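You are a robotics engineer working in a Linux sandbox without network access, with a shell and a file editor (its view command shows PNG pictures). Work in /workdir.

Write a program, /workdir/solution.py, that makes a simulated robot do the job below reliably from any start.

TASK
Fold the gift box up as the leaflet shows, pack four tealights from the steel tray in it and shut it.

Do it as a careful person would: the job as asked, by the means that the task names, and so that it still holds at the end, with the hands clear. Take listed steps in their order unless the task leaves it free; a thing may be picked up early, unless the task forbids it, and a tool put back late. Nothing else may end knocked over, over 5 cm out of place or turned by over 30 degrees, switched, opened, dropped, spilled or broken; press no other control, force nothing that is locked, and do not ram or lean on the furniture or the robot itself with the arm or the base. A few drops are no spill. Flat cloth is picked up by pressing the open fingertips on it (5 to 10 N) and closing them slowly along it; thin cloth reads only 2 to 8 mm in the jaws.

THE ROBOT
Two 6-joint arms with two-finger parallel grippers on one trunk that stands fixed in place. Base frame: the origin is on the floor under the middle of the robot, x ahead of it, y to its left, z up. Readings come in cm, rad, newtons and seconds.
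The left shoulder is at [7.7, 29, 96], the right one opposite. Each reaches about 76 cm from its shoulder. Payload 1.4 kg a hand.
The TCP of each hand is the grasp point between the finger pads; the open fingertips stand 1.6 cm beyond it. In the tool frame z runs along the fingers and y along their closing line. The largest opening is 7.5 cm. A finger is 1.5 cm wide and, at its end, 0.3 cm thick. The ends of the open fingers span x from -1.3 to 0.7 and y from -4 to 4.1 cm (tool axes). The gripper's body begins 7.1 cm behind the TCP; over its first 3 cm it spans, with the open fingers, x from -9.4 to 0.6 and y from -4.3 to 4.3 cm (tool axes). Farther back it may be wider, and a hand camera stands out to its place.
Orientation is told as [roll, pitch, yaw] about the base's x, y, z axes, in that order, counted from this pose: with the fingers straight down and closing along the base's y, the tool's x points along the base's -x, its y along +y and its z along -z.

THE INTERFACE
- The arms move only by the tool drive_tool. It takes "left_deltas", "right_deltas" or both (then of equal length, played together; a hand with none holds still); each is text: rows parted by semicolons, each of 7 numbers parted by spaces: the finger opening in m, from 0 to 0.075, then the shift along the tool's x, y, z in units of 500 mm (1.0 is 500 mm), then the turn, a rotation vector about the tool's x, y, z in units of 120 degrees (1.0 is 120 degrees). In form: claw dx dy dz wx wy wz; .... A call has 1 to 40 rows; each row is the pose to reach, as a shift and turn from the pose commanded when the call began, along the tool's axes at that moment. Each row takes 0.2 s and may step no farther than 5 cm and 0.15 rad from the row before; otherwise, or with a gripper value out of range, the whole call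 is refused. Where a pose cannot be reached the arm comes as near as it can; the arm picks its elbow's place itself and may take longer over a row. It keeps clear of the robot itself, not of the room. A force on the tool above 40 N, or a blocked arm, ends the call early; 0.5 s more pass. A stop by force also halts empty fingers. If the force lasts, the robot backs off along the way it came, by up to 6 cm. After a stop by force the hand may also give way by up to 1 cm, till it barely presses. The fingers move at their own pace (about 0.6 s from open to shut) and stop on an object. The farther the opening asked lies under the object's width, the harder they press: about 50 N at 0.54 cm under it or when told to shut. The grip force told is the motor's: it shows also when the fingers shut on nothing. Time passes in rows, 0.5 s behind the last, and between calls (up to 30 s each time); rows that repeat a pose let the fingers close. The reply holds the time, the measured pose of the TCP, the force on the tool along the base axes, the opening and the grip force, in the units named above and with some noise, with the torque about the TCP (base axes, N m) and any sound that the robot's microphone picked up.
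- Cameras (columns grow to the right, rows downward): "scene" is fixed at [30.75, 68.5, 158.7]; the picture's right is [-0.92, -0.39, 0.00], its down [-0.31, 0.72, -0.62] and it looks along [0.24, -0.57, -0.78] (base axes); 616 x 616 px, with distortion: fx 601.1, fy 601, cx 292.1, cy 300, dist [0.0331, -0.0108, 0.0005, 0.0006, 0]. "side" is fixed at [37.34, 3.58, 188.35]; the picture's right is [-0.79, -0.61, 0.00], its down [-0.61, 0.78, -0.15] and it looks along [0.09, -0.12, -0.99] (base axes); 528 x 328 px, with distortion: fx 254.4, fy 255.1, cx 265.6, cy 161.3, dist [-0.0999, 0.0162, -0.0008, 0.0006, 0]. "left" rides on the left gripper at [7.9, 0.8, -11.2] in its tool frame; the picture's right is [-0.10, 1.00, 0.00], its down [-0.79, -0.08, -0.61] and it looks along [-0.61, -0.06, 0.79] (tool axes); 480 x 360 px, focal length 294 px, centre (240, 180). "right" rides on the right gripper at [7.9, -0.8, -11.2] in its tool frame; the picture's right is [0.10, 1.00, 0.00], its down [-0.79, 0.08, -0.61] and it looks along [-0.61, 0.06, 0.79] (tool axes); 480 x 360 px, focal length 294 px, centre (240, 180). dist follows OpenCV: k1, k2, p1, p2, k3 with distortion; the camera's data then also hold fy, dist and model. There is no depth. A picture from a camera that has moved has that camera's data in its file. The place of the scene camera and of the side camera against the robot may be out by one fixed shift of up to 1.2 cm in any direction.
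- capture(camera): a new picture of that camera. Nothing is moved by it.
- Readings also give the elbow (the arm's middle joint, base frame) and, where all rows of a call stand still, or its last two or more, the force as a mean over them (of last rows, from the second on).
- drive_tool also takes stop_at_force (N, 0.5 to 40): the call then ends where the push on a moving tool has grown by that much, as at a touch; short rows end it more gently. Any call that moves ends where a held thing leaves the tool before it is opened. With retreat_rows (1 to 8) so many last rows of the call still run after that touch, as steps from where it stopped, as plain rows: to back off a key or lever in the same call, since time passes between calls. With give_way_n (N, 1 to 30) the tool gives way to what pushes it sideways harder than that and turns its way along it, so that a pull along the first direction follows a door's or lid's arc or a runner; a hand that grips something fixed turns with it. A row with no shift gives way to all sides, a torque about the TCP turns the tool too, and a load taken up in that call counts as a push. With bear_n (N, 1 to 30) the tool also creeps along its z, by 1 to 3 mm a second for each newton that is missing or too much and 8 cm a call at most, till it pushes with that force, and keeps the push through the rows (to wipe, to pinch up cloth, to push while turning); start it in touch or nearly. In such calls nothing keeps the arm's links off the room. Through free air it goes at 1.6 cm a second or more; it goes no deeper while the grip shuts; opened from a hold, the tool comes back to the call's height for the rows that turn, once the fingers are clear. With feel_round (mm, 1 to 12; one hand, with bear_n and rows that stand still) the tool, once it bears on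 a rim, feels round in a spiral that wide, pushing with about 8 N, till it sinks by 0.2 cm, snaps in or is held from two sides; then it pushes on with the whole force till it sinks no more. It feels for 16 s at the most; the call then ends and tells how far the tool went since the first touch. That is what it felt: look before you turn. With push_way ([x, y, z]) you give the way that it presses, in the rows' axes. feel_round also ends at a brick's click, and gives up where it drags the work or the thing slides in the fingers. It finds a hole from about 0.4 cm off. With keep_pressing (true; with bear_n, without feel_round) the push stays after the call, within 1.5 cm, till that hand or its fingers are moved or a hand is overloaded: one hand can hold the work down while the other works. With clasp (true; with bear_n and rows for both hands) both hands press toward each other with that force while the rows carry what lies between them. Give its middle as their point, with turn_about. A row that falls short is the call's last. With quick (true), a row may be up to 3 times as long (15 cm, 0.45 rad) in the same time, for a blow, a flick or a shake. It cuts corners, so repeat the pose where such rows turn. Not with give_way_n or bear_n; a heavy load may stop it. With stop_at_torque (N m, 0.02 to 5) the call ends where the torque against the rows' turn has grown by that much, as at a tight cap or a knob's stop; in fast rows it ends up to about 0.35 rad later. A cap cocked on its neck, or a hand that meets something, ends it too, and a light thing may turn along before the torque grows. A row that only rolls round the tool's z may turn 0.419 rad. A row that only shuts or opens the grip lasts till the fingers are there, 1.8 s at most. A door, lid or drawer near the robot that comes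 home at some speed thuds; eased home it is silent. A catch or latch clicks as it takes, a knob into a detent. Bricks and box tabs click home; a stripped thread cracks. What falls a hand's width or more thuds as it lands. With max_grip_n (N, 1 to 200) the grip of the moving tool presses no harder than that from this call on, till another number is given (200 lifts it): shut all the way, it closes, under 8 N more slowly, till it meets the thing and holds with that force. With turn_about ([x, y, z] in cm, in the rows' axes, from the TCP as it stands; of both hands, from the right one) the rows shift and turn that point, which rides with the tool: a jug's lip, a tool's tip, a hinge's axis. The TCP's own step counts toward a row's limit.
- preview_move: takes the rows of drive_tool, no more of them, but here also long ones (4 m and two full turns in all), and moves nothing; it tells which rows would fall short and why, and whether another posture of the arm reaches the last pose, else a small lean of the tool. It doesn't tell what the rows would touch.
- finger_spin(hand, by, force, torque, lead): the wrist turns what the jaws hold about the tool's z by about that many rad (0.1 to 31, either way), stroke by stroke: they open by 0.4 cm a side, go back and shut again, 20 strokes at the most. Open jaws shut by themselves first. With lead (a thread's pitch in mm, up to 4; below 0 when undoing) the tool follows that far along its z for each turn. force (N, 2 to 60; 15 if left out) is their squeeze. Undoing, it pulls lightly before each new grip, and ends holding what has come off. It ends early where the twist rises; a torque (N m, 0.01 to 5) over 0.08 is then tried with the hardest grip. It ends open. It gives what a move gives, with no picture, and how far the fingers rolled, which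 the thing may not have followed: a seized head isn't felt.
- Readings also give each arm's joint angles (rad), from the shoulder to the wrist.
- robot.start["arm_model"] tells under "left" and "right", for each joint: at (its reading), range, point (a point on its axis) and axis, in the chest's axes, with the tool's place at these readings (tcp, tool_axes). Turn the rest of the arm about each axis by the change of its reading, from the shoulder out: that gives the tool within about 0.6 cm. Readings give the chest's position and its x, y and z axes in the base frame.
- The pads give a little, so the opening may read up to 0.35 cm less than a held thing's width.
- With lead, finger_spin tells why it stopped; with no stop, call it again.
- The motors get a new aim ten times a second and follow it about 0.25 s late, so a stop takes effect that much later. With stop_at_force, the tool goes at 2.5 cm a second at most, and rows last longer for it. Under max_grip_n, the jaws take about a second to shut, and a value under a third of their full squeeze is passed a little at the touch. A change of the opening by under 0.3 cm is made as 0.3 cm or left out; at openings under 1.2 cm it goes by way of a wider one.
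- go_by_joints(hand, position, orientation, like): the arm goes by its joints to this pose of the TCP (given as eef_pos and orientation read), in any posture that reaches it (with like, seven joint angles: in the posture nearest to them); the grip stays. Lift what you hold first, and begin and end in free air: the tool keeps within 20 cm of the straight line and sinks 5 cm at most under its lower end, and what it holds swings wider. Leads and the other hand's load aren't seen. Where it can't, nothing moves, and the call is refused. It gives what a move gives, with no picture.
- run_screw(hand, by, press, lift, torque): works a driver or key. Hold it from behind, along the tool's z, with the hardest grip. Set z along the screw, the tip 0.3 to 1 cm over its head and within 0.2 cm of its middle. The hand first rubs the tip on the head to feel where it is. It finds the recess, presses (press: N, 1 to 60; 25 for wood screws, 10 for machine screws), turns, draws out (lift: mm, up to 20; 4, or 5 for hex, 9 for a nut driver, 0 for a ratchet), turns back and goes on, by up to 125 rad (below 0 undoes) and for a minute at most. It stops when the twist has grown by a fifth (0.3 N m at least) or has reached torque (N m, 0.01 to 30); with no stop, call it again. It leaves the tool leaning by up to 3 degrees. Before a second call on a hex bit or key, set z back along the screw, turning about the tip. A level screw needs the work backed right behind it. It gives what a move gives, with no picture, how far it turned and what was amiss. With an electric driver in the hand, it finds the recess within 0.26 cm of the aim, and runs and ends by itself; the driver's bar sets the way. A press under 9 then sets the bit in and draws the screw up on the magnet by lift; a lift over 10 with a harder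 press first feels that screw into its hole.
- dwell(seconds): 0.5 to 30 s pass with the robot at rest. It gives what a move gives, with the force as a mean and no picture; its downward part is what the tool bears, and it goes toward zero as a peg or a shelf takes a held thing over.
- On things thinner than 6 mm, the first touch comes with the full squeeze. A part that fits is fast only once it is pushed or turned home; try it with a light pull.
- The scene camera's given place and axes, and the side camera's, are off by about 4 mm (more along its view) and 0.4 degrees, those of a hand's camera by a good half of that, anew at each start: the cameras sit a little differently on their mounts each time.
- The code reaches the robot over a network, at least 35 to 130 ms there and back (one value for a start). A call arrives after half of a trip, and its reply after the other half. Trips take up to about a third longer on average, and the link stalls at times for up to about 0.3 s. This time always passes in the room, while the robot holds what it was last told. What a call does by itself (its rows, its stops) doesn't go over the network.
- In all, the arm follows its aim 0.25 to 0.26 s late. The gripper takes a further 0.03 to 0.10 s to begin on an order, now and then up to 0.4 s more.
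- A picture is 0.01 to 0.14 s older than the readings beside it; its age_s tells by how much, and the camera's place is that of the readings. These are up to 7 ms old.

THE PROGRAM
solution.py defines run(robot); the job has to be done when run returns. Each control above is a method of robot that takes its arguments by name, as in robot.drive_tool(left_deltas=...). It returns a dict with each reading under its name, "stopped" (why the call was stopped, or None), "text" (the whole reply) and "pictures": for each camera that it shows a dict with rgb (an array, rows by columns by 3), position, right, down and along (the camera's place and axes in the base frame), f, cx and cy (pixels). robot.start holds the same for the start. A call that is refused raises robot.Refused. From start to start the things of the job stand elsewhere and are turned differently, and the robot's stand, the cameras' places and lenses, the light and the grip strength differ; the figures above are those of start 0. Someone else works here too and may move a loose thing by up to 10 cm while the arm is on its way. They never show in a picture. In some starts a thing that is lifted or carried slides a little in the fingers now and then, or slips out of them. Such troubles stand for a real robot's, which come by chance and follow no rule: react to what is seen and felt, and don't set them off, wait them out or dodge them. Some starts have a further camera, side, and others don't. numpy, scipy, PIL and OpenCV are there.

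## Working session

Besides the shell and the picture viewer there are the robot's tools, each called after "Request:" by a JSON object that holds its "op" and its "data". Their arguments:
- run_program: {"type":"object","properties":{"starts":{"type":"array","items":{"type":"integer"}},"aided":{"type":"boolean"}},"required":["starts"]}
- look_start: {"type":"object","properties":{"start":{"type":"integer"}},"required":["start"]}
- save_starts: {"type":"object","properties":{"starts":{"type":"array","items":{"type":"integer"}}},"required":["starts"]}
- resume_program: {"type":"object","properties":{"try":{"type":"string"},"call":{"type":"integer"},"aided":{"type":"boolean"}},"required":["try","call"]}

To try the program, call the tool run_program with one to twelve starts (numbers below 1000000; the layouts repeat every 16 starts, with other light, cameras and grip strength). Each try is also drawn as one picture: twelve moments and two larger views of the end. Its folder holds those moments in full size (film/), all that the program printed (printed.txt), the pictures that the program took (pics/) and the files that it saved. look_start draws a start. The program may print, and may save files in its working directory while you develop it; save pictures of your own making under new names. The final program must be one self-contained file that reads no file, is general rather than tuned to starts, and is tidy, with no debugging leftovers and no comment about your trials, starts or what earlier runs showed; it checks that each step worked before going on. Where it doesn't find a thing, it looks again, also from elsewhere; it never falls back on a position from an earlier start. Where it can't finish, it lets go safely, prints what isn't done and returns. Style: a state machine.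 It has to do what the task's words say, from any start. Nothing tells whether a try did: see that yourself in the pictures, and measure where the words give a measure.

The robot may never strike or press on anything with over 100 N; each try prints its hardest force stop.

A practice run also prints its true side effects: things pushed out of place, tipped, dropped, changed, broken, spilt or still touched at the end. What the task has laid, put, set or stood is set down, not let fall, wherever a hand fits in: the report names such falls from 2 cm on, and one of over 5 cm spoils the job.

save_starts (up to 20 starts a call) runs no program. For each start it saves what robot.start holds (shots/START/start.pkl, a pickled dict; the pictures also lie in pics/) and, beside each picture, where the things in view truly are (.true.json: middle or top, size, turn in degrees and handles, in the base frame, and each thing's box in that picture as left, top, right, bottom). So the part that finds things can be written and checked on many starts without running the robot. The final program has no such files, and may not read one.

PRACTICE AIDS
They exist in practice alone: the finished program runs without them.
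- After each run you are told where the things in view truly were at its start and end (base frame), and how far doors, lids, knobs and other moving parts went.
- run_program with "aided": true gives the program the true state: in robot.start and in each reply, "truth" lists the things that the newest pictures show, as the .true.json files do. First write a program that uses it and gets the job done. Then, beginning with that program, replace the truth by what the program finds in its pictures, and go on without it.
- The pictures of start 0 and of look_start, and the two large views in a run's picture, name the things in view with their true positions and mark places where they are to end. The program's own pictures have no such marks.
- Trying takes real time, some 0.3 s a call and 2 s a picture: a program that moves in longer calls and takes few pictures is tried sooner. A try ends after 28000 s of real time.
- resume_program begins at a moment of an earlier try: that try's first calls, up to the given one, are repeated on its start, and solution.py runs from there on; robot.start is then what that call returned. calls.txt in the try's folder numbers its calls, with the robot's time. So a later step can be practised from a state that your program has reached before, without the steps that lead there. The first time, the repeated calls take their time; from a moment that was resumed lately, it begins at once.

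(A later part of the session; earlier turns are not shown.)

Request:
{"op": "run_program", "data": {"starts": [48,49,50,51,52,53,54,55,56,57,58,59], "aided": true}}

```text
start 48: the program ran to its end; ended at 1090 s after 658 calls; force stops 0; side effects: none; picture: runs/117_start48/film.png
truly, at the start (base frame, cm): gift box middle [52.7, 27.2, 74.1], turned -170.0 degrees; tealight middle [52.4, -17.1, 75.4], turned 69.0 degrees; gift box inside top [52.8, 27.1, 74.3], turned -170.0 degrees; tealight middle [53.8, -26.0, 75.4], turned 29.0 degrees; tealight middle [44.3, -18.4, 75.4], turned 49.0 degrees; tealight middle [45.7, -27.3, 75.4], turned 9.0 degrees; gift box right back ear middle [44.4, 14.5, 74.1], turned to 0.0 degrees (shut 90.0, open 0.0); leaflet middle [48.0, -64.4, 125.3], turned -180.0 degrees; gift box right lid wing middle [47.3, 3.9, 74.1], turned to 0.0 degrees (shut 90.0, open 0.0); gift box right side middle [42.3, 25.3, 74.1], turned to 0.0 degrees (shut 90.0, open 0.0); gift box back wall middle [54.7, 16.3, 74.1], turned to -0.0 degrees (shut 90.0, open 0.0); gift box lid middle [56.6, 6.0, 74.1], turned to 0.0 degrees (shut 90.0, open 0.0); gift box right front ear middle [40.3, 36.4, 74.1], turned to -0.0 degrees (shut 90.0, open 0.0); steel tray middle [49.0, -22.2, 74.6], turned -171.0 degrees; gift box lid flap middle [58.5, -4.0, 74.1], turned to 0.0 degrees (shut 90.0, open 0.0)
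truly, at the end (base frame, cm): gift box middle [41.6, 8.3, 74.1], turned 178.0 degrees; tealight middle [44.5, 11.0, 75.3], turned 92.0 degrees; gift box inside top [41.6, 8.1, 74.3], turned 178.0 degrees; tealight middle [38.8, 11.6, 75.3], turned 129.0 degrees; tealight middle [44.9, 4.9, 75.3], turned 108.0 degrees; tealight middle [38.4, 4.9, 75.3], turned 152.0 degrees; steel tray middle [49.5, -23.0, 74.6], turned -172.0 degrees; gift box wall top middle [41.9, 16.6, 79.0], turned to 82.5 degrees (shut 90.0, open 0.0); gift box right front ear middle [36.7, 16.8, 76.6], turned to 89.6 degrees (shut 90.0, open 0.0); gift box front wall middle [41.9, 17.0, 76.6], turned to 89.5 degrees (shut 90.0, open 0.0); gift box inner wall middle [41.9, 16.3, 76.7], turned to 97.9 degrees (shut 90.0, open 0.0); gift box lid flap middle [41.9, 15.9, 76.5], turned to 83.7 degrees (shut 90.0, open 0.0); gift box left front ear middle [47.1, 16.4, 76.5], turned to 89.6 degrees (shut 90.0, open 0.0); leaflet middle [48.0, -64.4, 125.3], turned -180.0 degrees; gift box right side middle [33.4, 8.6, 76.6], turned to 89.6 degrees (shut 90.0, open 0.0); gift box right lid wing middle [34.0, 8.2, 76.8], turned to 96.0 degrees (shut 90.0, open 0.0)
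truly, parts that move: gift box right back ear turns from 90 (shut) to 0 (open) degrees: 0 at the start, -28 to 147 on the way, 89.4 at the end; gift box right lid wing turns from 90 (shut) to 0 (open) degrees: 0 at the start, 0 to 167 on the way, 96 at the end; gift box right side turns from 90 (shut) to 0 (open) degrees: 0 at the start, 0 to 148.2 on the way, 89.6 at the end; gift box back wall turns from 90 (shut) to 0 (open) degrees: -0 at the start, -0.7 to 90.5 on the way, 87.5 at the end; gift box lid turns from 90 (shut) to 0 (open) degrees: 0 at the start, -2.6 to 94.4 on the way, 94.4 at the end; gift box right front ear turns from 90 (shut) to 0 (open) degrees: -0 at the start, -27.8 to 152.6 on the way, 89.6 at the end; gift box lid flap turns from 90 (shut) to 0 (open) degrees: 0 at the start, 0 to 108 on the way, 83.7 at the end; gift box front wall turns from 90 (shut) to 0 (open) degrees: -0 at the start, -0 to 90.7 on the way, 89.5 at the end

start 49: the program ran to its end; ended at 1190 s after 822 calls; force stops 0; side effects: gift tray was pushed out of place; gift lamp was dropped, not set down; tealight was let fall 6 cm into its place; picture: runs/117_start49/film.png
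truly, at the start (base frame, cm): gift box middle [45.3, 37.7, 74.1], turned 176.0 degrees; tealight middle [41.4, -8.0, 75.4], turned -127.0 degrees; gift box inside top [45.3, 37.5, 74.3], turned 176.0 degrees; tealight middle [48.6, -13.4, 75.4], turned -87.0 degrees; tealight middle [36.5, -14.6, 75.4], turned -107.0 degrees; tealight middle [43.7, -20.0, 75.4], turned -67.0 degrees; steel tray middle [42.6, -14.0, 74.6], turned 53.0 degrees; gift box right lid wing middle [34.3, 16.4, 74.1], turned to 0.0 degrees (shut 90.0, open 0.0); gift box lid flap middle [43.2, 6.0, 74.1], turned to 0.0 degrees (shut 90.0, open 0.0); gift box right back ear middle [34.1, 27.4, 74.1], turned to 0.0 degrees (shut 90.0, open 0.0); gift box lid middle [43.9, 16.1, 74.1], turned to 0.0 degrees (shut 90.0, open 0.0); gift box back wall middle [44.6, 26.6, 74.1], turned to -0.0 degrees (shut 90.0, open 0.0); gift box right side middle [34.8, 38.4, 74.1], turned to 0.0 degrees (shut 90.0, open 0.0); gift box left lid wing middle [53.4, 15.1, 74.1], turned to 0.0 degrees (shut 90.0, open 0.0); gift box left back ear middle [55.1, 26.0, 74.1], turned to 0.0 degrees (shut 90.0, open 0.0); gift box right front ear middle [35.5, 49.6, 74.1], turned to -0.0 degrees (shut 90.0, open 0.0)
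truly, at the end (base frame, cm): gift box middle [41.0, 7.8, 74.1], turned 180.0 degrees; tealight middle [43.4, 10.2, 75.3], turned -26.0 degrees; gift box inside top [41.0, 7.6, 74.3], turned 180.0 degrees; tealight middle [44.3, 4.7, 75.3], turned 31.0 degrees; tealight middle [51.5, -37.7, 75.9], turned -171.0 degrees; tealight middle [38.6, 4.6, 75.3], turned 81.0 degrees; steel tray middle [43.5, -39.6, 74.6], turned 90.0 degrees; gift box lid flap middle [40.9, -23.1, 75.8], turned to 56.9 degrees (shut 90.0, open 0.0); gift box right lid wing middle [33.5, -14.1, 76.0], turned to 98.4 degrees (shut 90.0, open 0.0); gift box left lid wing middle [48.5, -14.2, 76.0], turned to 95.6 degrees (shut 90.0, open 0.0); gift box lid middle [41.0, -13.9, 74.1], turned to -0.0 degrees (shut 90.0, open 0.0); gift box wall top middle [41.1, 16.1, 79.0], turned to 81.9 degrees (shut 90.0, open 0.0); gift box right front ear middle [35.8, 16.1, 76.6], turned to 89.6 degrees (shut 90.0, open 0.0); gift box front wall middle [41.1, 16.5, 76.6], turned to 89.5 degrees (shut 90.0, open 0.0); gift box inner wall middle [41.1, 15.7, 76.7], turned to 97.1 degrees (shut 90.0, open 0.0); gift box back wall middle [41.0, -3.3, 74.1], turned to 0.0 degrees (shut 90.0, open 0.0)
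truly, parts that move: gift box right lid wing turns from 90 (shut) to 0 (open) degrees: 0 at the start, 0 to 168.7 on the way, 98.4 at the end; gift box lid flap turns from 90 (shut) to 0 (open) degrees: 0 at the start, 0 to 108.1 on the way, 56.9 at the end; gift box right back ear turns from 90 (shut) to 0 (open) degrees: 0 at the start, -40 to 148.8 on the way, 88 at the end; gift box lid turns from 90 (shut) to 0 (open) degrees: 0 at the start, -0.7 to 0.5 on the way, -0 at the end; gift box back wall turns from 90 (shut) to 0 (open) degrees: -0 at the start, -1.5 to 1.1 on the way, 0 at the end; gift box right side turns from 90 (shut) to 0 (open) degrees: 0 at the start, 0 to 151.3 on the way, 89.7 at the end; gift box left lid wing turns from 90 (shut) to 0 (open) degrees: 0 at the start, 0 to 163.5 on the way, 95.6 at the end; gift box left back ear turns from 90 (shut) to 0 (open) degrees: 0 at the start, -60.1 to 163.2 on the way, 87.8 at the end

start 50: the program ran to its end; ended at 1461 s after 974 calls; force stops 1, the hardest at 40 N; side effects: none; picture: runs/117_start50/film.png
truly, at the start (base frame, cm): gift box middle [32.5, 18.7, 74.1], turned 6.0 degrees; tealight middle [30.2, -35.4, 75.4], turned 116.0 degrees; gift box inside top [32.5, 18.9, 74.3], turned 6.0 degrees; tealight middle [38.9, -37.6, 75.4], turned 76.0 degrees; tealight middle [40.9, -29.6, 75.4], turned 96.0 degrees; tealight middle [32.2, -27.4, 75.4], turned 136.0 degrees; steel tray middle [35.5, -32.5, 74.6], turned -104.0 degrees; gift box inner wall middle [34.3, 2.3, 74.1], turned to 0.0 degrees (shut 90.0, open 0.0); gift box left front ear middle [23.3, 6.4, 74.1], turned to -0.0 degrees (shut 90.0, open 0.0); gift box wall top middle [34.0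, 5.0, 74.1], turned to -0.0 degrees (shut 90.0, open 0.0); gift box front wall middle [33.7, 7.7, 74.1], turned to -0.0 degrees (shut 90.0, open 0.0); gift box right front ear middle [44.3, 8.7, 74.1], turned to -0.0 degrees (shut 90.0, open 0.0); gift box left side middle [22.0, 17.6, 74.1], turned to -0.0 degrees (shut 90.0, open 0.0); gift box right side middle [43.0, 19.9, 74.1], turned to 0.0 degrees (shut 90.0, open 0.0); leaflet middle [61.3, 8.7, 87.3], turned -106.0 degrees; gift box left back ear middle [20.8, 28.5, 74.1], turned to 0.0 degrees (shut 90.0, open 0.0)
truly, at the end (base frame, cm): gift box middle [37.0, -5.8, 74.1], turned 3.0 degrees; tealight middle [35.2, -0.3, 75.3], turned 168.0 degrees; gift box inside top [37.0, -5.6, 74.3], turned 3.0 degrees; tealight middle [34.4, -8.3, 75.3], turned -160.0 degrees; tealight middle [41.2, -7.5, 75.3], turned -166.0 degrees; steel tray middle [35.8, -32.9, 74.6], turned -102.0 degrees; gift box wall top middle [37.4, -14.1, 79.0], turned to 81.1 degrees (shut 90.0, open 0.0); gift box left front ear middle [32.2, -14.4, 76.6], turned to 89.6 degrees (shut 90.0, open 0.0); gift box front wall middle [37.4, -14.5, 76.6], turned to 89.5 degrees (shut 90.0, open 0.0); gift box inner wall middle [37.4, -13.7, 76.7], turned to 98.0 degrees (shut 90.0, open 0.0); gift box lid flap middle [37.4, -13.3, 76.3], turned to 85.0 degrees (shut 90.0, open 0.0); gift box right front ear middle [42.6, -13.8, 76.5], turned to 89.6 degrees (shut 90.0, open 0.0); gift box left side middle [28.8, -6.2, 76.6], turned to 89.7 degrees (shut 90.0, open 0.0); gift box left lid wing middle [29.4, -5.7, 76.8], turned to 95.2 degrees (shut 90.0, open 0.0); gift box lid middle [36.9, -5.1, 78.6], turned to 94.8 degrees (shut 90.0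, open 0.0); leaflet middle [38.0, -69.4, 125.3], turned -180.0 degrees
truly, parts that move: gift box inner wall turns from 90 (shut) to 0 (open) degrees: 0 at the start, 0 to 110.5 on the way, 98 at the end; gift box left front ear turns from 90 (shut) to 0 (open) degrees: -0 at the start, -68.6 to 152.7 on the way, 89.6 at the end; gift box wall top turns from 90 (shut) to 0 (open) degrees: -0 at the start, -0.2 to 98.5 on the way, 81.1 at the end; gift box front wall turns from 90 (shut) to 0 (open) degrees: -0 at the start, -0.1 to 90.8 on the way, 89.5 at the end; gift box right front ear turns from 90 (shut) to 0 (open) degrees: -0 at the start, -57.9 to 162.5 on the way, 89.6 at the end; gift box left side turns from 90 (shut) to 0 (open) degrees: -0 at the start, -0 to 158 on the way, 89.7 at the end; gift box right side turns from 90 (shut) to 0 (open) degrees: 0 at the start, 0 to 154.4 on the way, 91.4 at the end; gift box left back ear turns from 90 (shut) to 0 (open) degrees: 0 at the start, -68.5 to 151.6 on the way, 89.4 at the end

start 51: the program ran to its end; ended at 1045 s after 688 calls; force stops 0; side effects: none; picture: runs/117_start51/film.png
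truly, at the start (base frame, cm): gift box middle [32.5, 29.7, 74.1], turned 166.0 degrees; tealight middle [37.1, -18.6, 75.4], turned 175.0 degrees; gift box inside top [32.5, 29.6, 74.3], turned 166.0 degrees; tealight middle [33.2, -26.7, 75.4], turned -145.0 degrees; tealight middle [40.6, -30.2, 75.4], turned -165.0 degrees; tealight middle [44.5, -22.1, 75.4], turned 155.0 degrees; gift box lid middle [27.3, 8.7, 74.1], turned to -0.0 degrees (shut 90.0, open 0.0); gift box left lid wing middle [36.5, 6.1, 74.1], turned to 0.0 degrees (shut 90.0, open 0.0); gift box back wall middle [29.9, 19.0, 74.1], turned to -0.0 degrees (shut 90.0, open 0.0); gift box left back ear middle [40.1, 16.5, 74.1], turned to 0.0 degrees (shut 90.0, open 0.0); gift box lid flap middle [24.9, -1.0, 74.1], turned to 0.0 degrees (shut 90.0, open 0.0); gift box right lid wing middle [18.0, 10.7, 74.1], turned to 0.0 degrees (shut 90.0, open 0.0); gift box right back ear middle [19.6, 21.6, 74.1], turned to 0.0 degrees (shut 90.0, open 0.0); steel tray middle [38.8, -24.4, 74.6], turned -25.0 degrees; gift box left side middle [42.8, 27.2, 74.1], turned to -0.0 degrees (shut 90.0, open 0.0); gift box right side middle [22.3, 32.3, 74.1], turned to -0.0 degrees (shut 90.0, open 0.0)
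truly, at the end (base frame, cm): gift box middle [37.5, 6.6, 74.1], turned -179.0 degrees; tealight middle [41.5, 10.3, 75.3], turned -81.0 degrees; gift box inside top [37.5, 6.4, 74.3], turned -179.0 degrees; tealight middle [34.6, 9.7, 75.3], turned 21.0 degrees; tealight middle [41.2, 3.6, 75.3], turned -127.0 degrees; tealight middle [34.8, 3.2, 75.3], turned -1.0 degrees; steel tray middle [39.4, -25.1, 74.6], turned -23.0 degrees; gift box wall top middle [37.3, 15.0, 79.0], turned to 81.3 degrees (shut 90.0, open 0.0); leaflet middle [38.0, -64.4, 125.3], turned -180.0 degrees; gift box front wall middle [37.3, 15.3, 76.6], turned to 89.5 degrees (shut 90.0, open 0.0); gift box inner wall middle [37.3, 14.6, 76.7], turned to 97.7 degrees (shut 90.0, open 0.0); gift box lid flap middle [37.3, 14.1, 76.3], turned to 84.9 degrees (shut 90.0, open 0.0); gift box right back ear middle [32.2, -1.9, 76.6], turned to 89.4 degrees (shut 90.0, open 0.0); gift box back wall middle [37.7, -2.2, 76.6], turned to 87.5 degrees (shut 90.0, open 0.0); gift box right side middle [29.3, 6.4, 76.6], turned to 89.7 degrees (shut 90.0, open 0.0); gift box lid middle [37.5, 5.9, 78.6], turned to 94.8 degrees (shut 90.0, open 0.0)
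truly, parts that move: gift box lid turns from 90 (shut) to 0 (open) degrees: -0 at the start, -2.9 to 94.8 on the way, 94.8 at the end; gift box left lid wing turns from 90 (shut) to 0 (open) degrees: 0 at the start, 0 to 165.7 on the way, 96.6 at the end; gift box back wall turns from 90 (shut) to 0 (open) degrees: -0 at the start, -0.5 to 90.5 on the way, 87.5 at the end; gift box left back ear turns from 90 (shut) to 0 (open) degrees: 0 at the start, -40.7 to 160.7 on the way, 89.5 at the end; gift box lid flap turns from 90 (shut) to 0 (open) degrees: 0 at the start, 0 to 114.3 on the way, 84.9 at the end; gift box right lid wing turns from 90 (shut) to 0 (open) degrees: 0 at the start, 0 to 162.1 on the way, 93.5 at the end; gift box right back ear turns from 90 (shut) to 0 (open) degrees: 0 at the start, -27.1 to 146.1 on the way, 89.4 at the end; gift box left side turns from 90 (shut) to 0 (open) degrees: -0 at the start, -0 to 150.1 on the way, 90.6 at the end

start 52: the program ran to its end; ended at 1001 s after 663 calls; force stops 0; side effects: none; picture: runs/117_start52/film.png
truly, at the start (base frame, cm): gift box middle [36.0, 14.0, 74.1], turned -172.0 degrees; tealight middle [29.7, -34.6, 75.4], turned 81.0 degrees; gift box inside top [36.0, 13.8, 74.3], turned -172.0 degrees; tealight middle [41.8, -36.0, 75.4], turned 61.0 degrees; tealight middle [35.9, -29.2, 75.4], turned 101.0 degrees; tealight middle [35.6, -41.4, 75.4], turned 41.0 degrees; gift box right lid wing middle [29.5, -9.1, 74.1], turned to 0.0 degrees (shut 90.0, open 0.0); gift box right back ear middle [27.1, 1.6, 74.1], turned to 0.0 degrees (shut 90.0, open 0.0); gift box lid middle [39.0, -7.4, 74.1], turned to 0.0 degrees (shut 90.0, open 0.0); gift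 box back wall middle [37.5, 3.0, 74.1], turned to -0.0 degrees (shut 90.0, open 0.0); steel tray middle [35.7, -35.3, 74.6], turned -139.0 degrees; gift box right side middle [25.5, 12.5, 74.1], turned to 0.0 degrees (shut 90.0, open 0.0); gift box lid flap middle [40.4, -17.4, 74.1], turned to 0.0 degrees (shut 90.0, open 0.0); gift box left lid wing middle [48.5, -6.4, 74.1], turned to 0.0 degrees (shut 90.0, open 0.0); gift box left back ear middle [47.9, 4.5, 74.1], turned to 0.0 degrees (shut 90.0, open 0.0); gift box left side middle [46.4, 15.4, 74.1], turned to 0.0 degrees (shut 90.0, open 0.0)
truly, at the end (base frame, cm): gift box middle [37.1, 9.1, 74.1], turned 180.0 degrees; tealight middle [41.0, 12.2, 75.3], turned 130.0 degrees; gift box inside top [37.1, 9.0, 74.3], turned 180.0 degrees; tealight middle [34.5, 12.4, 75.3], turned 142.0 degrees; tealight middle [40.7, 6.0, 75.3], turned 114.0 degrees; tealight middle [34.5, 6.0, 75.3], turned 162.0 degrees; steel tray middle [36.8, -36.5, 74.6], turned -139.0 degrees; gift box wall top middle [37.2, 17.5, 79.0], turned to 80.1 degrees (shut 90.0, open 0.0); gift box right front ear middle [31.9, 17.5, 76.6], turned to 89.6 degrees (shut 90.0, open 0.0); gift box front wall middle [37.2, 17.8, 76.6], turned to 89.5 degrees (shut 90.0, open 0.0); gift box inner wall middle [37.2, 17.1, 76.7], turned to 98.9 degrees (shut 90.0, open 0.0); gift box lid flap middle [37.2, 16.7, 76.3], turned to 85.0 degrees (shut 90.0, open 0.0); gift box left front ear middle [42.3, 17.5, 76.5], turned to 89.6 degrees (shut 90.0, open 0.0); gift box right side middle [29.0, 9.2, 76.6], turned to 89.7 degrees (shut 90.0, open 0.0); cloth middle [57.6, 60.2, 76.6], its own corners [[57.2, 60.3, 74.1], [53.2, 69.5, 75.0],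 [52.5, 55.3, 75.5], [52.0, 49.9, 74.1]], 20% lying open; gift box lid middle [37.1, 8.4, 78.6], turned to 94.8 degrees (shut 90.0, open 0.0)
truly, parts that move: gift box right lid wing turns from 90 (shut) to 0 (open) degrees: 0 at the start, 0 to 163.4 on the way, 94 at the end; gift box right back ear turns from 90 (shut) to 0 (open) degrees: 0 at the start, -37.9 to 141.9 on the way, 89.4 at the end; gift box lid turns from 90 (shut) to 0 (open) degrees: 0 at the start, -5 to 94.8 on the way, 94.8 at the end; gift box back wall turns from 90 (shut) to 0 (open) degrees: -0 at the start, -0.5 to 90.5 on the way, 87.5 at the end; gift box right side turns from 90 (shut) to 0 (open) degrees: 0 at the start, 0 to 150.8 on the way, 89.7 at the end; gift box lid flap turns from 90 (shut) to 0 (open) degrees: 0 at the start, 0 to 112 on the way, 85 at the end; gift box left lid wing turns from 90 (shut) to 0 (open) degrees: 0 at the start, 0 to 166.1 on the way, 97.1 at the end; gift box left back ear turns from 90 (shut) to 0 (open) degrees: 0 at the start, -65.8 to 169.1 on the way, 89.6 at the end

start 53: the program ran to its end; ended at 1076 s after 691 calls; force stops 1, the hardest at 40 N; side effects: gift tray was pushed out of place; picture: runs/117_start53/film.png
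truly, at the start (base frame, cm): gift box middle [29.9, 38.0, 74.1], turned -162.0 degrees; tealight middle [34.6, -19.3, 75.4], turned 21.0 degrees; gift box inside top [29.9, 37.9, 74.3], turned -162.0 degrees; tealight middle [42.3, -16.4, 75.4], turned 41.0 degrees; tealight middle [39.1, -8.0, 75.4], turned 81.0 degrees; tealight middle [31.4, -10.9, 75.4], turned 61.0 degrees; steel tray middle [36.9, -13.6, 74.6], turned -159.0 degrees; gift box lid flap middle [39.9, 7.9, 74.1], turned to 0.0 degrees (shut 90.0, open 0.0); gift box right lid wing middle [27.8, 14.2, 74.1], turned to 0.0 degrees (shut 90.0, open 0.0); gift box right back ear middle [23.4, 24.2, 74.1], turned to 0.0 degrees (shut 90.0, open 0.0); gift box lid middle [36.7, 17.5, 74.1], turned to 0.0 degrees (shut 90.0, open 0.0); gift box back wall middle [33.4, 27.5, 74.1], turned to -0.0 degrees (shut 90.0, open 0.0); gift box left lid wing middle [45.9, 20.2, 74.1], turned to 0.0 degrees (shut 90.0, open 0.0); gift box right side middle [19.8, 34.7, 74.1], turned to 0.0 degrees (shut 90.0, open 0.0); gift box left back ear middle [43.4, 30.9, 74.1], turned to 0.0 degrees (shut 90.0, open 0.0); gift box left side middle [39.9, 41.4, 74.1], turned to 0.0 degrees (shut 90.0, open 0.0)
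truly, at the end (base frame, cm): gift box middle [36.9, 10.0, 74.1], turned -178.0 degrees; tealight middle [40.2, 12.9, 75.3], turned 140.0 degrees; gift box inside top [36.9, 9.8, 74.3], turned -178.0 degrees; tealight middle [34.3, 13.5, 75.3], turned 131.0 degrees; tealight middle [40.7, 7.2, 75.3], turned 113.0 degrees; tealight middle [34.3, 7.0, 75.3], turned 158.0 degrees; steel tray middle [38.7, -40.3, 74.6], turned 179.0 degrees; gift box wall top middle [36.5, 18.3, 79.0], turned to 82.2 degrees (shut 90.0, open 0.0); gift box right front ear middle [31.3, 18.1, 76.6], turned to 89.6 degrees (shut 90.0, open 0.0); gift box front wall middle [36.5, 18.7, 76.6], turned to 89.5 degrees (shut 90.0, open 0.0); gift box inner wall middle [36.6, 18.0, 76.7], turned to 96.9 degrees (shut 90.0, open 0.0); gift box lid flap middle [36.6, 17.5, 76.3], turned to 85.0 degrees (shut 90.0, open 0.0); gift box left front ear middle [41.7, 18.5, 76.5], turned to 89.6 degrees (shut 90.0, open 0.0); leaflet middle [33.0, -54.4, 125.3], turned -180.0 degrees; gift box back wall middle [37.2, 1.2, 76.6], turned to 87.5 degrees (shut 90.0, open 0.0); gift box left back ear middle [42.6, 1.9, 76.5], turned to 89.5 degrees (shut 90.0, open 0.0)
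truly, parts that move: gift box lid flap turns from 90 (shut) to 0 (open) degrees: 0 at the start, 0 to 111.1 on the way, 85 at the end; gift box right lid wing turns from 90 (shut) to 0 (open) degrees: 0 at the start, 0 to 164 on the way, 94.5 at the end; gift box right back ear turns from 90 (shut) to 0 (open) degrees: 0 at the start, -27 to 147.6 on the way, 89.4 at the end; gift box lid turns from 90 (shut) to 0 (open) degrees: 0 at the start, -3.1 to 94.8 on the way, 94.7 at the end; gift box back wall turns from 90 (shut) to 0 (open) degrees: -0 at the start, -0.2 to 90.5 on the way, 87.5 at the end; gift box left lid wing turns from 90 (shut) to 0 (open) degrees: 0 at the start, 0 to 164.6 on the way, 95.5 at the end; gift box right side turns from 90 (shut) to 0 (open) degrees: 0 at the start, 0 to 147.6 on the way, 89.7 at the end; gift box left back ear turns from 90 (shut) to 0 (open) degrees: 0 at the start, -59.3 to 159.8 on the way, 89.5 at the end

start 54: the program ran to its end; ended at 1348 s after 859 calls; force stops 0; side effects: none; picture: runs/117_start54/film.png
truly, at the start (base frame, cm): gift box middle [38.6, 37.2, 74.1], turned -178.0 degrees; tealight middle [51.3, -12.0, 75.4], turned -28.0 degrees; gift box inside top [38.6, 37.0, 74.3], turned -178.0 degrees; tealight middle [42.3, -12.4, 75.4], turned -68.0 degrees; tealight middle [51.0, -3.8, 75.4], turned -48.0 degrees; tealight middle [42.0, -4.2, 75.4], turned -88.0 degrees; gift box right back ear middle [28.4, 25.9, 74.1], turned to 0.0 degrees (shut 90.0, open 0.0); gift box back wall middle [38.9, 26.1, 74.1], turned to -0.0 degrees (shut 90.0, open 0.0); gift box right lid wing middle [29.6, 15.0, 74.1], turned to 0.0 degrees (shut 90.0, open 0.0); gift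 box lid flap middle [39.5, 5.5, 74.1], turned to 0.0 degrees (shut 90.0, open 0.0); gift box lid middle [39.2, 15.6, 74.1], turned to 0.0 degrees (shut 90.0, open 0.0); gift box right side middle [28.0, 36.9, 74.1], turned to 0.0 degrees (shut 90.0, open 0.0); gift box left back ear middle [49.4, 26.5, 74.1], turned to 0.0 degrees (shut 90.0, open 0.0); steel tray middle [46.7, -8.1, 74.6], turned 92.0 degrees; gift box left lid wing middle [48.8, 15.5, 74.1], turned to 0.0 degrees (shut 90.0, open 0.0); gift box left side middle [49.2, 37.5, 74.1], turned to 0.0 degrees (shut 90.0, open 0.0)
truly, at the end (base frame, cm): gift box middle [37.8, 13.3, 74.1], turned -178.0 degrees; tealight middle [40.9, 16.4, 75.3], turned -30.0 degrees; gift box inside top [37.8, 13.1, 74.3], turned -178.0 degrees; gift box wall top middle [37.6, 21.7, 79.0], turned to 83.1 degrees (shut 90.0, open 0.0); leaflet middle [43.0, -54.4, 125.3], turned -180.0 degrees; gift box right front ear middle [32.4, 21.5, 76.6], turned to 89.6 degrees (shut 90.0, open 0.0); gift box front wall middle [37.6, 22.0, 76.6], turned to 89.5 degrees (shut 90.0, open 0.0); gift box inner wall middle [37.6, 21.3, 76.7], turned to 96.4 degrees (shut 90.0, open 0.0); gift box lid flap middle [37.6, 20.8, 76.3], turned to 84.4 degrees (shut 90.0, open 0.0); gift box left front ear middle [42.8, 21.8, 76.6], turned to 89.6 degrees (shut 90.0, open 0.0); gift box lid middle [37.8, 12.6, 78.6], turned to 94.8 degrees (shut 90.0, open 0.0); gift box right side middle [29.7, 13.1, 76.6], turned to 89.7 degrees (shut 90.0, open 0.0); gift box right lid wing middle [30.3, 12.6, 76.8], turned to 94.0 degrees (shut 90.0, open 0.0); gift box left lid wing middle [45.4, 13.0, 76.8], turned to 95.1 degrees (shut 90.0,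 open 0.0); gift box left side middle [46.0, 13.5, 76.6], turned to 89.7 degrees (shut 90.0, open 0.0); steel tray middle [47.1, -7.5, 74.6], turned 90.0 degrees
truly, parts that move: gift box right back ear turns from 90 (shut) to 0 (open) degrees: 0 at the start, -19.8 to 144.1 on the way, 89.4 at the end; gift box back wall turns from 90 (shut) to 0 (open) degrees: -0 at the start, -0.7 to 90.5 on the way, 87.5 at the end; gift box right lid wing turns from 90 (shut) to 0 (open) degrees: 0 at the start, 0 to 164.3 on the way, 94 at the end; gift box lid flap turns from 90 (shut) to 0 (open) degrees: 0 at the start, 0 to 107.9 on the way, 84.4 at the end; gift box lid turns from 90 (shut) to 0 (open) degrees: 0 at the start, -2.9 to 94.8 on the way, 94.8 at the end; gift box right side turns from 90 (shut) to 0 (open) degrees: 0 at the start, 0 to 144.9 on the way, 89.7 at the end; gift box left back ear turns from 90 (shut) to 0 (open) degrees: 0 at the start, -29.8 to 153.9 on the way, 89.4 at the end; gift box left lid wing turns from 90 (shut) to 0 (open) degrees: 0 at the start, 0 to 163.6 on the way, 95.1 at the end

start 55: the program ran to its end; ended at 1062 s after 694 calls; force stops 0; side effects: none; picture: runs/117_start55/film.png
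truly, at the start (base frame, cm): gift box middle [43.5, 22.7, 74.1], turned 177.0 degrees; tealight middle [51.2, -23.4, 75.4], turned 113.0 degrees; gift box inside top [43.5, 22.5, 74.3], turned 177.0 degrees; tealight middle [58.4, -28.9, 75.4], turned 73.0 degrees; tealight middle [53.4, -35.4, 75.4], turned 53.0 degrees; tealight middle [46.2, -29.9, 75.4], turned 93.0 degrees; gift box right lid wing middle [33.0, 1.2, 74.1], turned to 0.0 degrees (shut 90.0, open 0.0); gift box right back ear middle [32.5, 12.1, 74.1], turned to 0.0 degrees (shut 90.0, open 0.0); gift box lid middle [42.6, 1.1, 74.1], turned to 0.0 degrees (shut 90.0, open 0.0); gift box back wall middle [43.0, 11.6, 74.1], turned to -0.0 degrees (shut 90.0, open 0.0); gift box right side middle [33.0, 23.1, 74.1], turned to 0.0 degrees (shut 90.0, open 0.0); gift box lid flap middle [42.1, -9.0, 74.1], turned to 0.0 degrees (shut 90.0, open 0.0); gift box left lid wing middle [52.1, 0.3, 74.1], turned to 0.0 degrees (shut 90.0, open 0.0); gift box left back ear middle [53.6, 11.2, 74.1], turned to 0.0 degrees (shut 90.0, open 0.0); steel tray middle [52.3, -29.4, 74.6], turned -127.0 degrees; gift box right front ear middle [33.5, 34.4, 74.1], turned to -0.0 degrees (shut 90.0, open 0.0)
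truly, at the end (base frame, cm): gift box middle [39.4, 8.9, 74.1], turned -179.0 degrees; tealight middle [43.8, 12.8, 75.3], turned -162.0 degrees; gift box inside top [39.4, 8.7, 74.3], turned -179.0 degrees; tealight middle [36.2, 11.7, 75.3], turned -108.0 degrees; tealight middle [42.7, 5.6, 75.3], turned 161.0 degrees; tealight middle [36.5, 5.6, 75.3], turned -143.0 degrees; gift box wall top middle [39.3, 17.2, 79.0], turned to 83.6 degrees (shut 90.0, open 0.0); gift box right front ear middle [34.0, 17.1, 76.6], turned to 89.6 degrees (shut 90.0, open 0.0); gift box front wall middle [39.3, 17.5, 76.6], turned to 89.5 degrees (shut 90.0, open 0.0); gift box inner wall middle [39.3, 16.9, 76.7], turned to 96.9 degrees (shut 90.0, open 0.0); steel tray middle [53.6, -29.1, 74.6], turned -127.0 degrees; gift box lid flap middle [39.3, 16.4, 76.3], turned to 83.4 degrees (shut 90.0, open 0.0); gift box right side middle [31.3, 8.7, 76.6], turned to 89.6 degrees (shut 90.0, open 0.0); gift box right lid wing middle [31.9, 8.2, 76.8], turned to 95.6 degrees (shut 90.0, open 0.0); gift box lid middle [39.5, 8.2, 78.6], turned to 94.7 degrees (shut 90.0, open 0.0); leaflet middle [48.0, -69.4, 125.3], turned -180.0 degrees
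truly, parts that move: gift box right lid wing turns from 90 (shut) to 0 (open) degrees: 0 at the start, 0 to 165.6 on the way, 95.6 at the end; gift box right back ear turns from 90 (shut) to 0 (open) degrees: 0 at the start, -27.2 to 148 on the way, 89.4 at the end; gift box lid turns from 90 (shut) to 0 (open) degrees: 0 at the start, -3.2 to 94.7 on the way, 94.7 at the end; gift box back wall turns from 90 (shut) to 0 (open) degrees: -0 at the start, -1.4 to 90.5 on the way, 87.6 at the end; gift box right side turns from 90 (shut) to 0 (open) degrees: 0 at the start, 0 to 146 on the way, 89.6 at the end; gift box lid flap turns from 90 (shut) to 0 (open) degrees: 0 at the start, 0 to 107.9 on the way, 83.4 at the end; gift box left lid wing turns from 90 (shut) to 0 (open) degrees: 0 at the start, 0 to 162 on the way, 94.1 at the end; gift box left back ear turns from 90 (shut) to 0 (open) degrees: 0 at the start, -51.2 to 165.6 on the way, 89.5 at the end

start 56: the program ran to its end; ended at 1036 s after 670 calls; force stops 0; side effects: none; picture: runs/117_start56/film.png
truly, at the start (base frame, cm): gift box middle [49.7, 36.2, 74.1], turned -156.0 degrees; tealight middle [48.1, -16.2, 75.4], turned 110.0 degrees; gift box inside top [49.8, 36.0, 74.3], turned -156.0 degrees; tealight middle [42.8, -22.4, 75.4], turned 90.0 degrees; tealight middle [49.7, -28.2, 75.4], turned 50.0 degrees; tealight middle [55.0, -22.0, 75.4], turned 70.0 degrees; gift box right lid wing middle [49.7, 12.2, 74.1], turned to 0.0 degrees (shut 90.0, open 0.0); gift box right back ear middle [44.5, 21.8, 74.1], turned to 0.0 degrees (shut 90.0, open 0.0); steel tray middle [48.9, -22.2, 74.6], turned -130.0 degrees; gift box right side middle [40.0,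 31.9, 74.1], turned to -0.0 degrees (shut 90.0, open 0.0); gift box lid middle [58.4, 16.3, 74.1], turned to 0.0 degrees (shut 90.0, open 0.0); gift box back wall middle [54.1, 26.0, 74.1], turned to -0.0 degrees (shut 90.0, open 0.0); gift box lid flap middle [62.4, 7.1, 74.1], turned to 0.0 degrees (shut 90.0, open 0.0); gift box right front ear middle [35.6, 42.2, 74.1], turned to -0.0 degrees (shut 90.0, open 0.0); gift box left lid wing middle [67.3, 19.9, 74.1], turned to 0.0 degrees (shut 90.0, open 0.0); gift box left back ear middle [63.8, 30.3, 74.1], turned to 0.0 degrees (shut 90.0, open 0.0)
truly, at the end (base frame, cm): gift box middle [41.2, 10.2, 74.1], turned 178.0 degrees; tealight middle [44.4, 13.2, 75.3], turned -165.0 degrees; gift box inside top [41.2, 10.0, 74.3], turned 178.0 degrees; tealight middle [38.0, 13.2, 75.3], turned -111.0 degrees; tealight middle [44.1, 6.7, 75.3], turned 157.0 degrees; tealight middle [38.1, 7.2, 75.3], turned -148.0 degrees; gift box wall top middle [41.6, 18.5, 79.0], turned to 79.9 degrees (shut 90.0, open 0.0); gift box right front ear middle [36.3, 18.7, 76.6], turned to 89.6 degrees (shut 90.0, open 0.0); gift box front wall middle [41.6, 18.9, 76.6], turned to 89.5 degrees (shut 90.0, open 0.0); gift box inner wall middle [41.5, 18.2, 76.7], turned to 99.2 degrees (shut 90.0, open 0.0); steel tray middle [50.6, -22.0, 74.6], turned -130.0 degrees; gift box lid flap middle [41.5, 17.7, 76.3], turned to 84.8 degrees (shut 90.0, open 0.0); gift box left front ear middle [46.7, 18.3, 76.5], turned to 89.6 degrees (shut 90.0, open 0.0); leaflet middle [53.0, -59.4, 125.3], turned -180.0 degrees; gift box right side middle [33.1, 10.5, 76.6], turned to 89.6 degrees (shut 90.0, open 0.0); gift box right lid wing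 middle [33.7, 10.0, 76.8], turned to 95.1 degrees (shut 90.0, open 0.0)
truly, parts that move: gift box right lid wing turns from 90 (shut) to 0 (open) degrees: 0 at the start, 0 to 166.3 on the way, 95.1 at the end; gift box right back ear turns from 90 (shut) to 0 (open) degrees: 0 at the start, -30.7 to 136.5 on the way, 89.4 at the end; gift box right side turns from 90 (shut) to 0 (open) degrees: -0 at the start, -0 to 148.9 on the way, 89.6 at the end; gift box lid turns from 90 (shut) to 0 (open) degrees: 0 at the start, -3.8 to 94.8 on the way, 94.8 at the end; gift box back wall turns from 90 (shut) to 0 (open) degrees: -0 at the start, -0.8 to 90.5 on the way, 87.5 at the end; gift box lid flap turns from 90 (shut) to 0 (open) degrees: 0 at the start, 0 to 111.6 on the way, 84.8 at the end; gift box right front ear turns from 90 (shut) to 0 (open) degrees: -0 at the start, -30.1 to 154.1 on the way, 89.6 at the end; gift box left lid wing turns from 90 (shut) to 0 (open) degrees: 0 at the start, 0 to 166 on the way, 96.9 at the end

start 57: the program ran to its end; ended at 1005 s after 661 calls; force stops 0; side effects: none; picture: runs/117_start57/film.png
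truly, at the start (base frame, cm): gift box middle [48.7, 22.9, 74.1], turned 172.0 degrees; tealight middle [51.0, -31.9, 75.4], turned 115.0 degrees; gift box inside top [48.6, 22.7, 74.3], turned 172.0 degrees; tealight middle [61.8, -26.3, 75.4], turned 95.0 degrees; tealight middle [59.7, -34.2, 75.4], turned 75.0 degrees; tealight middle [53.1, -24.0, 75.4], turned 135.0 degrees; gift box right back ear middle [36.6, 13.5, 74.1], turned to 0.0 degrees (shut 90.0, open 0.0); gift box right lid wing middle [36.0, 2.5, 74.1], turned to 0.0 degrees (shut 90.0, open 0.0); gift box right side middle [38.2, 24.4, 74.1], turned to 0.0 degrees (shut 90.0, open 0.0); gift box back wall middle [47.1, 11.9, 74.1], turned to -0.0 degrees (shut 90.0, open 0.0); gift box lid middle [45.5, 1.5, 74.1], turned to -0.0 degrees (shut 90.0, open 0.0); gift box lid flap middle [44.1, -8.5, 74.1], turned to 0.0 degrees (shut 90.0, open 0.0); gift box left lid wing middle [54.9, -0.2, 74.1], turned to 0.0 degrees (shut 90.0, open 0.0); gift box left back ear middle [57.5, 10.4, 74.1], turned to 0.0 degrees (shut 90.0, open 0.0); gift box right front ear middle [39.8, 35.5, 74.1], turned to -0.0 degrees (shut 90.0, open 0.0); gift box left side middle [59.1, 21.3, 74.1], turned to 0.0 degrees (shut 90.0, open 0.0)
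truly, at the end (base frame, cm): gift box middle [41.4, 9.0, 74.1], turned 178.0 degrees; tealight middle [44.6, 11.8, 75.3], turned -157.0 degrees; gift box inside top [41.4, 8.8, 74.3], turned 178.0 degrees; tealight middle [38.6, 11.9, 75.3], turned -90.0 degrees; tealight middle [44.5, 5.5, 75.3], turned 158.0 degrees; tealight middle [38.5, 6.2, 75.3], turned -158.0 degrees; gift box wall top middle [41.6, 17.4, 79.0], turned to 80.2 degrees (shut 90.0, open 0.0); gift box front wall middle [41.6, 17.7, 76.6], turned to 89.5 degrees (shut 90.0, open 0.0); gift box inner wall middle [41.6, 17.0, 76.7], turned to 99.0 degrees (shut 90.0, open 0.0); gift box lid flap middle [41.6, 16.5, 76.3], turned to 84.7 degrees (shut 90.0, open 0.0); steel tray middle [57.4, -29.0, 74.6], turned -102.0 degrees; gift box left front ear middle [46.8, 17.2, 76.5], turned to 89.6 degrees (shut 90.0, open 0.0); gift box right side middle [33.2, 9.2, 76.6], turned to 89.7 degrees (shut 90.0, open 0.0); gift box right lid wing middle [33.7, 8.8, 76.7], turned to 91.7 degrees (shut 90.0, open 0.0); gift box lid middle [41.4, 8.3, 78.6], turned to 94.8 degrees (shut 90.0, open 0.0); gift box right back ear middle [35.7, 0.8, 76.6], turned to 89.4 degrees (shut 90.0, open 0.0)
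truly, parts that move: gift box right back ear turns from 90 (shut) to 0 (open) degrees: 0 at the start, -30.3 to 139.1 on the way, 89.4 at the end; gift box right lid wing turns from 90 (shut) to 0 (open) degrees: 0 at the start, 0 to 160.5 on the way, 91.7 at the end; gift box right side turns from 90 (shut) to 0 (open) degrees: 0 at the start, 0 to 148.8 on the way, 89.7 at the end; gift box back wall turns from 90 (shut) to 0 (open) degrees: -0 at the start, -0.8 to 90.5 on the way, 87.5 at the end; gift box lid turns from 90 (shut) to 0 (open) degrees: -0 at the start, -4.8 to 94.8 on the way, 94.8 at the end; gift box lid flap turns from 90 (shut) to 0 (open) degrees: 0 at the start, 0 to 109.9 on the way, 84.7 at the end; gift box left lid wing turns from 90 (shut) to 0 (open) degrees: 0 at the start, 0 to 166.5 on the way, 96.8 at the end; gift box left back ear turns from 90 (shut) to 0 (open) degrees: 0 at the start, -54.3 to 166 on the way, 89.5 at the end

start 58: the program ran to its end; ended at 1084 s after 673 calls; force stops 0; side effects: none; picture: runs/117_start58/film.png
truly, at the start (base frame, cm): gift box middle [42.3, 22.8, 74.1], turned -168.0 degrees; tealight middle [46.5, -35.2, 75.4], turned 78.0 degrees; gift box inside top [42.3, 22.6, 74.3], turned -168.0 degrees; tealight middle [37.7, -33.4, 75.4], turned 118.0 degrees; tealight middle [48.2, -27.2, 75.4], turned 98.0 degrees; tealight middle [39.4, -25.4, 75.4], turned 138.0 degrees; gift box right back ear middle [34.3, 9.8, 74.1], turned to 0.0 degrees (shut 90.0, open 0.0); gift box right lid wing middle [37.6, -0.7, 74.1], turned to 0.0 degrees (shut 90.0, open 0.0); gift box right side middle [32.0, 20.6, 74.1], turned to -0.0 degrees (shut 90.0, open 0.0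); gift box back wall middle [44.7, 12.0, 74.1], turned to -0.0 degrees (shut 90.0, open 0.0); gift box lid middle [46.9, 1.7, 74.1], turned to 0.0 degrees (shut 90.0, open 0.0); steel tray middle [42.9, -30.3, 74.6], turned -102.0 degrees; gift box lid flap middle [49.0, -8.2, 74.1], turned to 0.0 degrees (shut 90.0, open 0.0); gift box left back ear middle [55.0, 14.3, 74.1], turned to 0.0 degrees (shut 90.0, open 0.0); gift box right front ear middle [29.6, 31.6, 74.1], turned to -0.0 degrees (shut 90.0, open 0.0); gift box left lid wing middle [56.3, 3.4, 74.1], turned to 0.0 degrees (shut 90.0, open 0.0)
truly, at the end (base frame, cm): gift box middle [38.1, 9.3, 74.1], turned -180.0 degrees; tealight middle [41.8, 12.1, 75.3], turned -147.0 degrees; gift box inside top [38.1, 9.1, 74.3], turned -180.0 degrees; tealight middle [35.5, 12.6, 75.3], turned -105.0 degrees; tealight middle [41.7, 6.1, 75.3], turned 161.0 degrees; tealight middle [35.5, 6.4, 75.3], turned -141.0 degrees; steel tray middle [44.2, -30.0, 74.6], turned -101.0 degrees; gift box wall top middle [38.1, 17.6, 79.0], turned to 80.4 degrees (shut 90.0, open 0.0); gift box right front ear middle [32.8, 17.6, 76.6], turned to 89.6 degrees (shut 90.0, open 0.0); gift box front wall middle [38.1, 18.0, 76.6], turned to 89.5 degrees (shut 90.0, open 0.0); gift box inner wall middle [38.1, 17.3, 76.7], turned to 98.7 degrees (shut 90.0, open 0.0); gift box lid flap middle [38.1, 16.8, 76.3], turned to 84.9 degrees (shut 90.0, open 0.0); gift box left front ear middle [43.2, 17.6, 76.5], turned to 89.6 degrees (shut 90.0, open 0.0); gift box right side middle [29.9, 9.3, 76.6], turned to 89.7 degrees (shut 90.0, open 0.0); gift box lid middle [38.1, 8.6, 78.6], turned to 94.8 degrees (shut 90.0, open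 0.0); gift box right lid wing middle [30.5, 8.8, 76.8], turned to 95.0 degrees (shut 90.0, open 0.0)
truly, parts that move: gift box right back ear turns from 90 (shut) to 0 (open) degrees: 0 at the start, -34.8 to 149.3 on the way, 89.4 at the end; gift box right lid wing turns from 90 (shut) to 0 (open) degrees: 0 at the start, 0 to 163.7 on the way, 95 at the end; gift box right side turns from 90 (shut) to 0 (open) degrees: -0 at the start, -0 to 149.9 on the way, 89.7 at the end; gift box back wall turns from 90 (shut) to 0 (open) degrees: -0 at the start, -0.7 to 90.5 on the way, 87.5 at the end; gift box lid turns from 90 (shut) to 0 (open) degrees: 0 at the start, -3.8 to 94.8 on the way, 94.8 at the end; gift box lid flap turns from 90 (shut) to 0 (open) degrees: 0 at the start, 0 to 108.5 on the way, 84.9 at the end; gift box left back ear turns from 90 (shut) to 0 (open) degrees: 0 at the start, -60.7 to 163.3 on the way, 89.5 at the end; gift box right front ear turns from 90 (shut) to 0 (open) degrees: -0 at the start, -34.2 to 151.7 on the way, 89.6 at the end

start 59: the program ran to its end; ended at 1078 s after 677 calls; force stops 1, the hardest at 40 N; side effects: none; picture: runs/117_start59/film.png
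truly, at the start (base frame, cm): gift box middle [43.1, 37.1, 74.1], turned 164.0 degrees; tealight middle [35.3, -7.2, 75.4], turned -141.0 degrees; gift box inside top [43.1, 37.0, 74.3], turned 164.0 degrees; tealight middle [28.9, -12.4, 75.4], turned -121.0 degrees; tealight middle [34.6, -19.4, 75.4], turned -81.0 degrees; tealight middle [41.0, -14.2, 75.4], turned -101.0 degrees; steel tray middle [35.0, -13.3, 74.6], turned 39.0 degrees; gift box right lid wing middle [28.0, 18.6, 74.1], turned to 0.0 degrees (shut 90.0, open 0.0); gift box lid middle [37.3, 16.3, 74.1], turned to 0.0 degrees (shut 90.0, open 0.0); gift box lid flap middle [34.6, 6.6, 74.1], turned to 0.0 degrees (shut 90.0, open 0.0); gift box right back ear middle [30.0, 29.4, 74.1], turned to 0.0 degrees (shut 90.0, open 0.0); gift box back wall middle [40.1, 26.5, 74.1], turned to -0.0 degrees (shut 90.0, open 0.0); gift box left lid wing middle [46.4, 13.4, 74.1], turned to 0.0 degrees (shut 90.0, open 0.0); gift box left back ear middle [50.3, 23.7, 74.1], turned to 0.0 degrees (shut 90.0, open 0.0); gift box right side middle [33.0, 40.0, 74.1], turned to 0.0 degrees (shut 90.0, open 0.0); gift box left side middle [53.3, 34.3, 74.1], turned to 0.0 degrees (shut 90.0, open 0.0)
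truly, at the end (base frame, cm): gift box middle [39.1, 11.7, 74.1], turned -179.0 degrees; tealight middle [42.3, 14.6, 75.3], turned -63.0 degrees; gift box inside top [39.1, 11.6, 74.3], turned -179.0 degrees; tealight middle [36.0, 14.8, 75.3], turned 18.0 degrees; tealight middle [42.8, 8.5, 75.3], turned -130.0 degrees; tealight middle [36.1, 8.1, 75.3], turned -2.0 degrees; leaflet middle [38.0, -54.4, 125.3], turned -180.0 degrees; gift box wall top middle [39.0, 20.1, 79.0], turned to 80.9 degrees (shut 90.0, open 0.0); gift box right front ear middle [33.8, 20.0, 76.6], turned to 89.6 degrees (shut 90.0, open 0.0); gift box front wall middle [39.0, 20.4, 76.6], turned to 89.5 degrees (shut 90.0, open 0.0); gift box inner wall middle [39.0, 19.7, 76.7], turned to 98.2 degrees (shut 90.0, open 0.0); gift box lid flap middle [39.0, 19.2, 76.3], turned to 84.9 degrees (shut 90.0, open 0.0); steel tray middle [36.0, -13.4, 74.6], turned 38.0 degrees; gift box left front ear middle [44.2, 20.1, 76.5], turned to 89.6 degrees (shut 90.0, open 0.0); gift box right side middle [30.9, 11.6, 76.6], turned to 89.7 degrees (shut 90.0, open 0.0); gift box right lid wing middle [31.6, 11.2, 76.8], turned to 95.5 degrees (shut 90.0, open 0.0)
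truly, parts that move: gift box right lid wing turns from 90 (shut) to 0 (open) degrees: 0 at the start, 0 to 164.6 on the way, 95.5 at the end; gift box lid turns from 90 (shut) to 0 (open) degrees: 0 at the start, -1.3 to 94.8 on the way, 94.7 at the end; gift box lid flap turns from 90 (shut) to 0 (open) degrees: 0 at the start, 0 to 108.4 on the way, 84.9 at the end; gift box right back ear turns from 90 (shut) to 0 (open) degrees: 0 at the start, -25.9 to 148.7 on the way, 89.4 at the end; gift box back wall turns from 90 (shut) to 0 (open) degrees: -0 at the start, -0.9 to 90.5 on the way, 87.5 at the end; gift box left lid wing turns from 90 (shut) to 0 (open) degrees: 0 at the start, 0 to 166.2 on the way, 96.8 at the end; gift box left back ear turns from 90 (shut) to 0 (open) degrees: 0 at the start, -59.6 to 157 on the way, 89.5 at the end; gift box right side turns from 90 (shut) to 0 (open) degrees: 0 at the start, 0 to 147 on the way, 89.7 at the end
```

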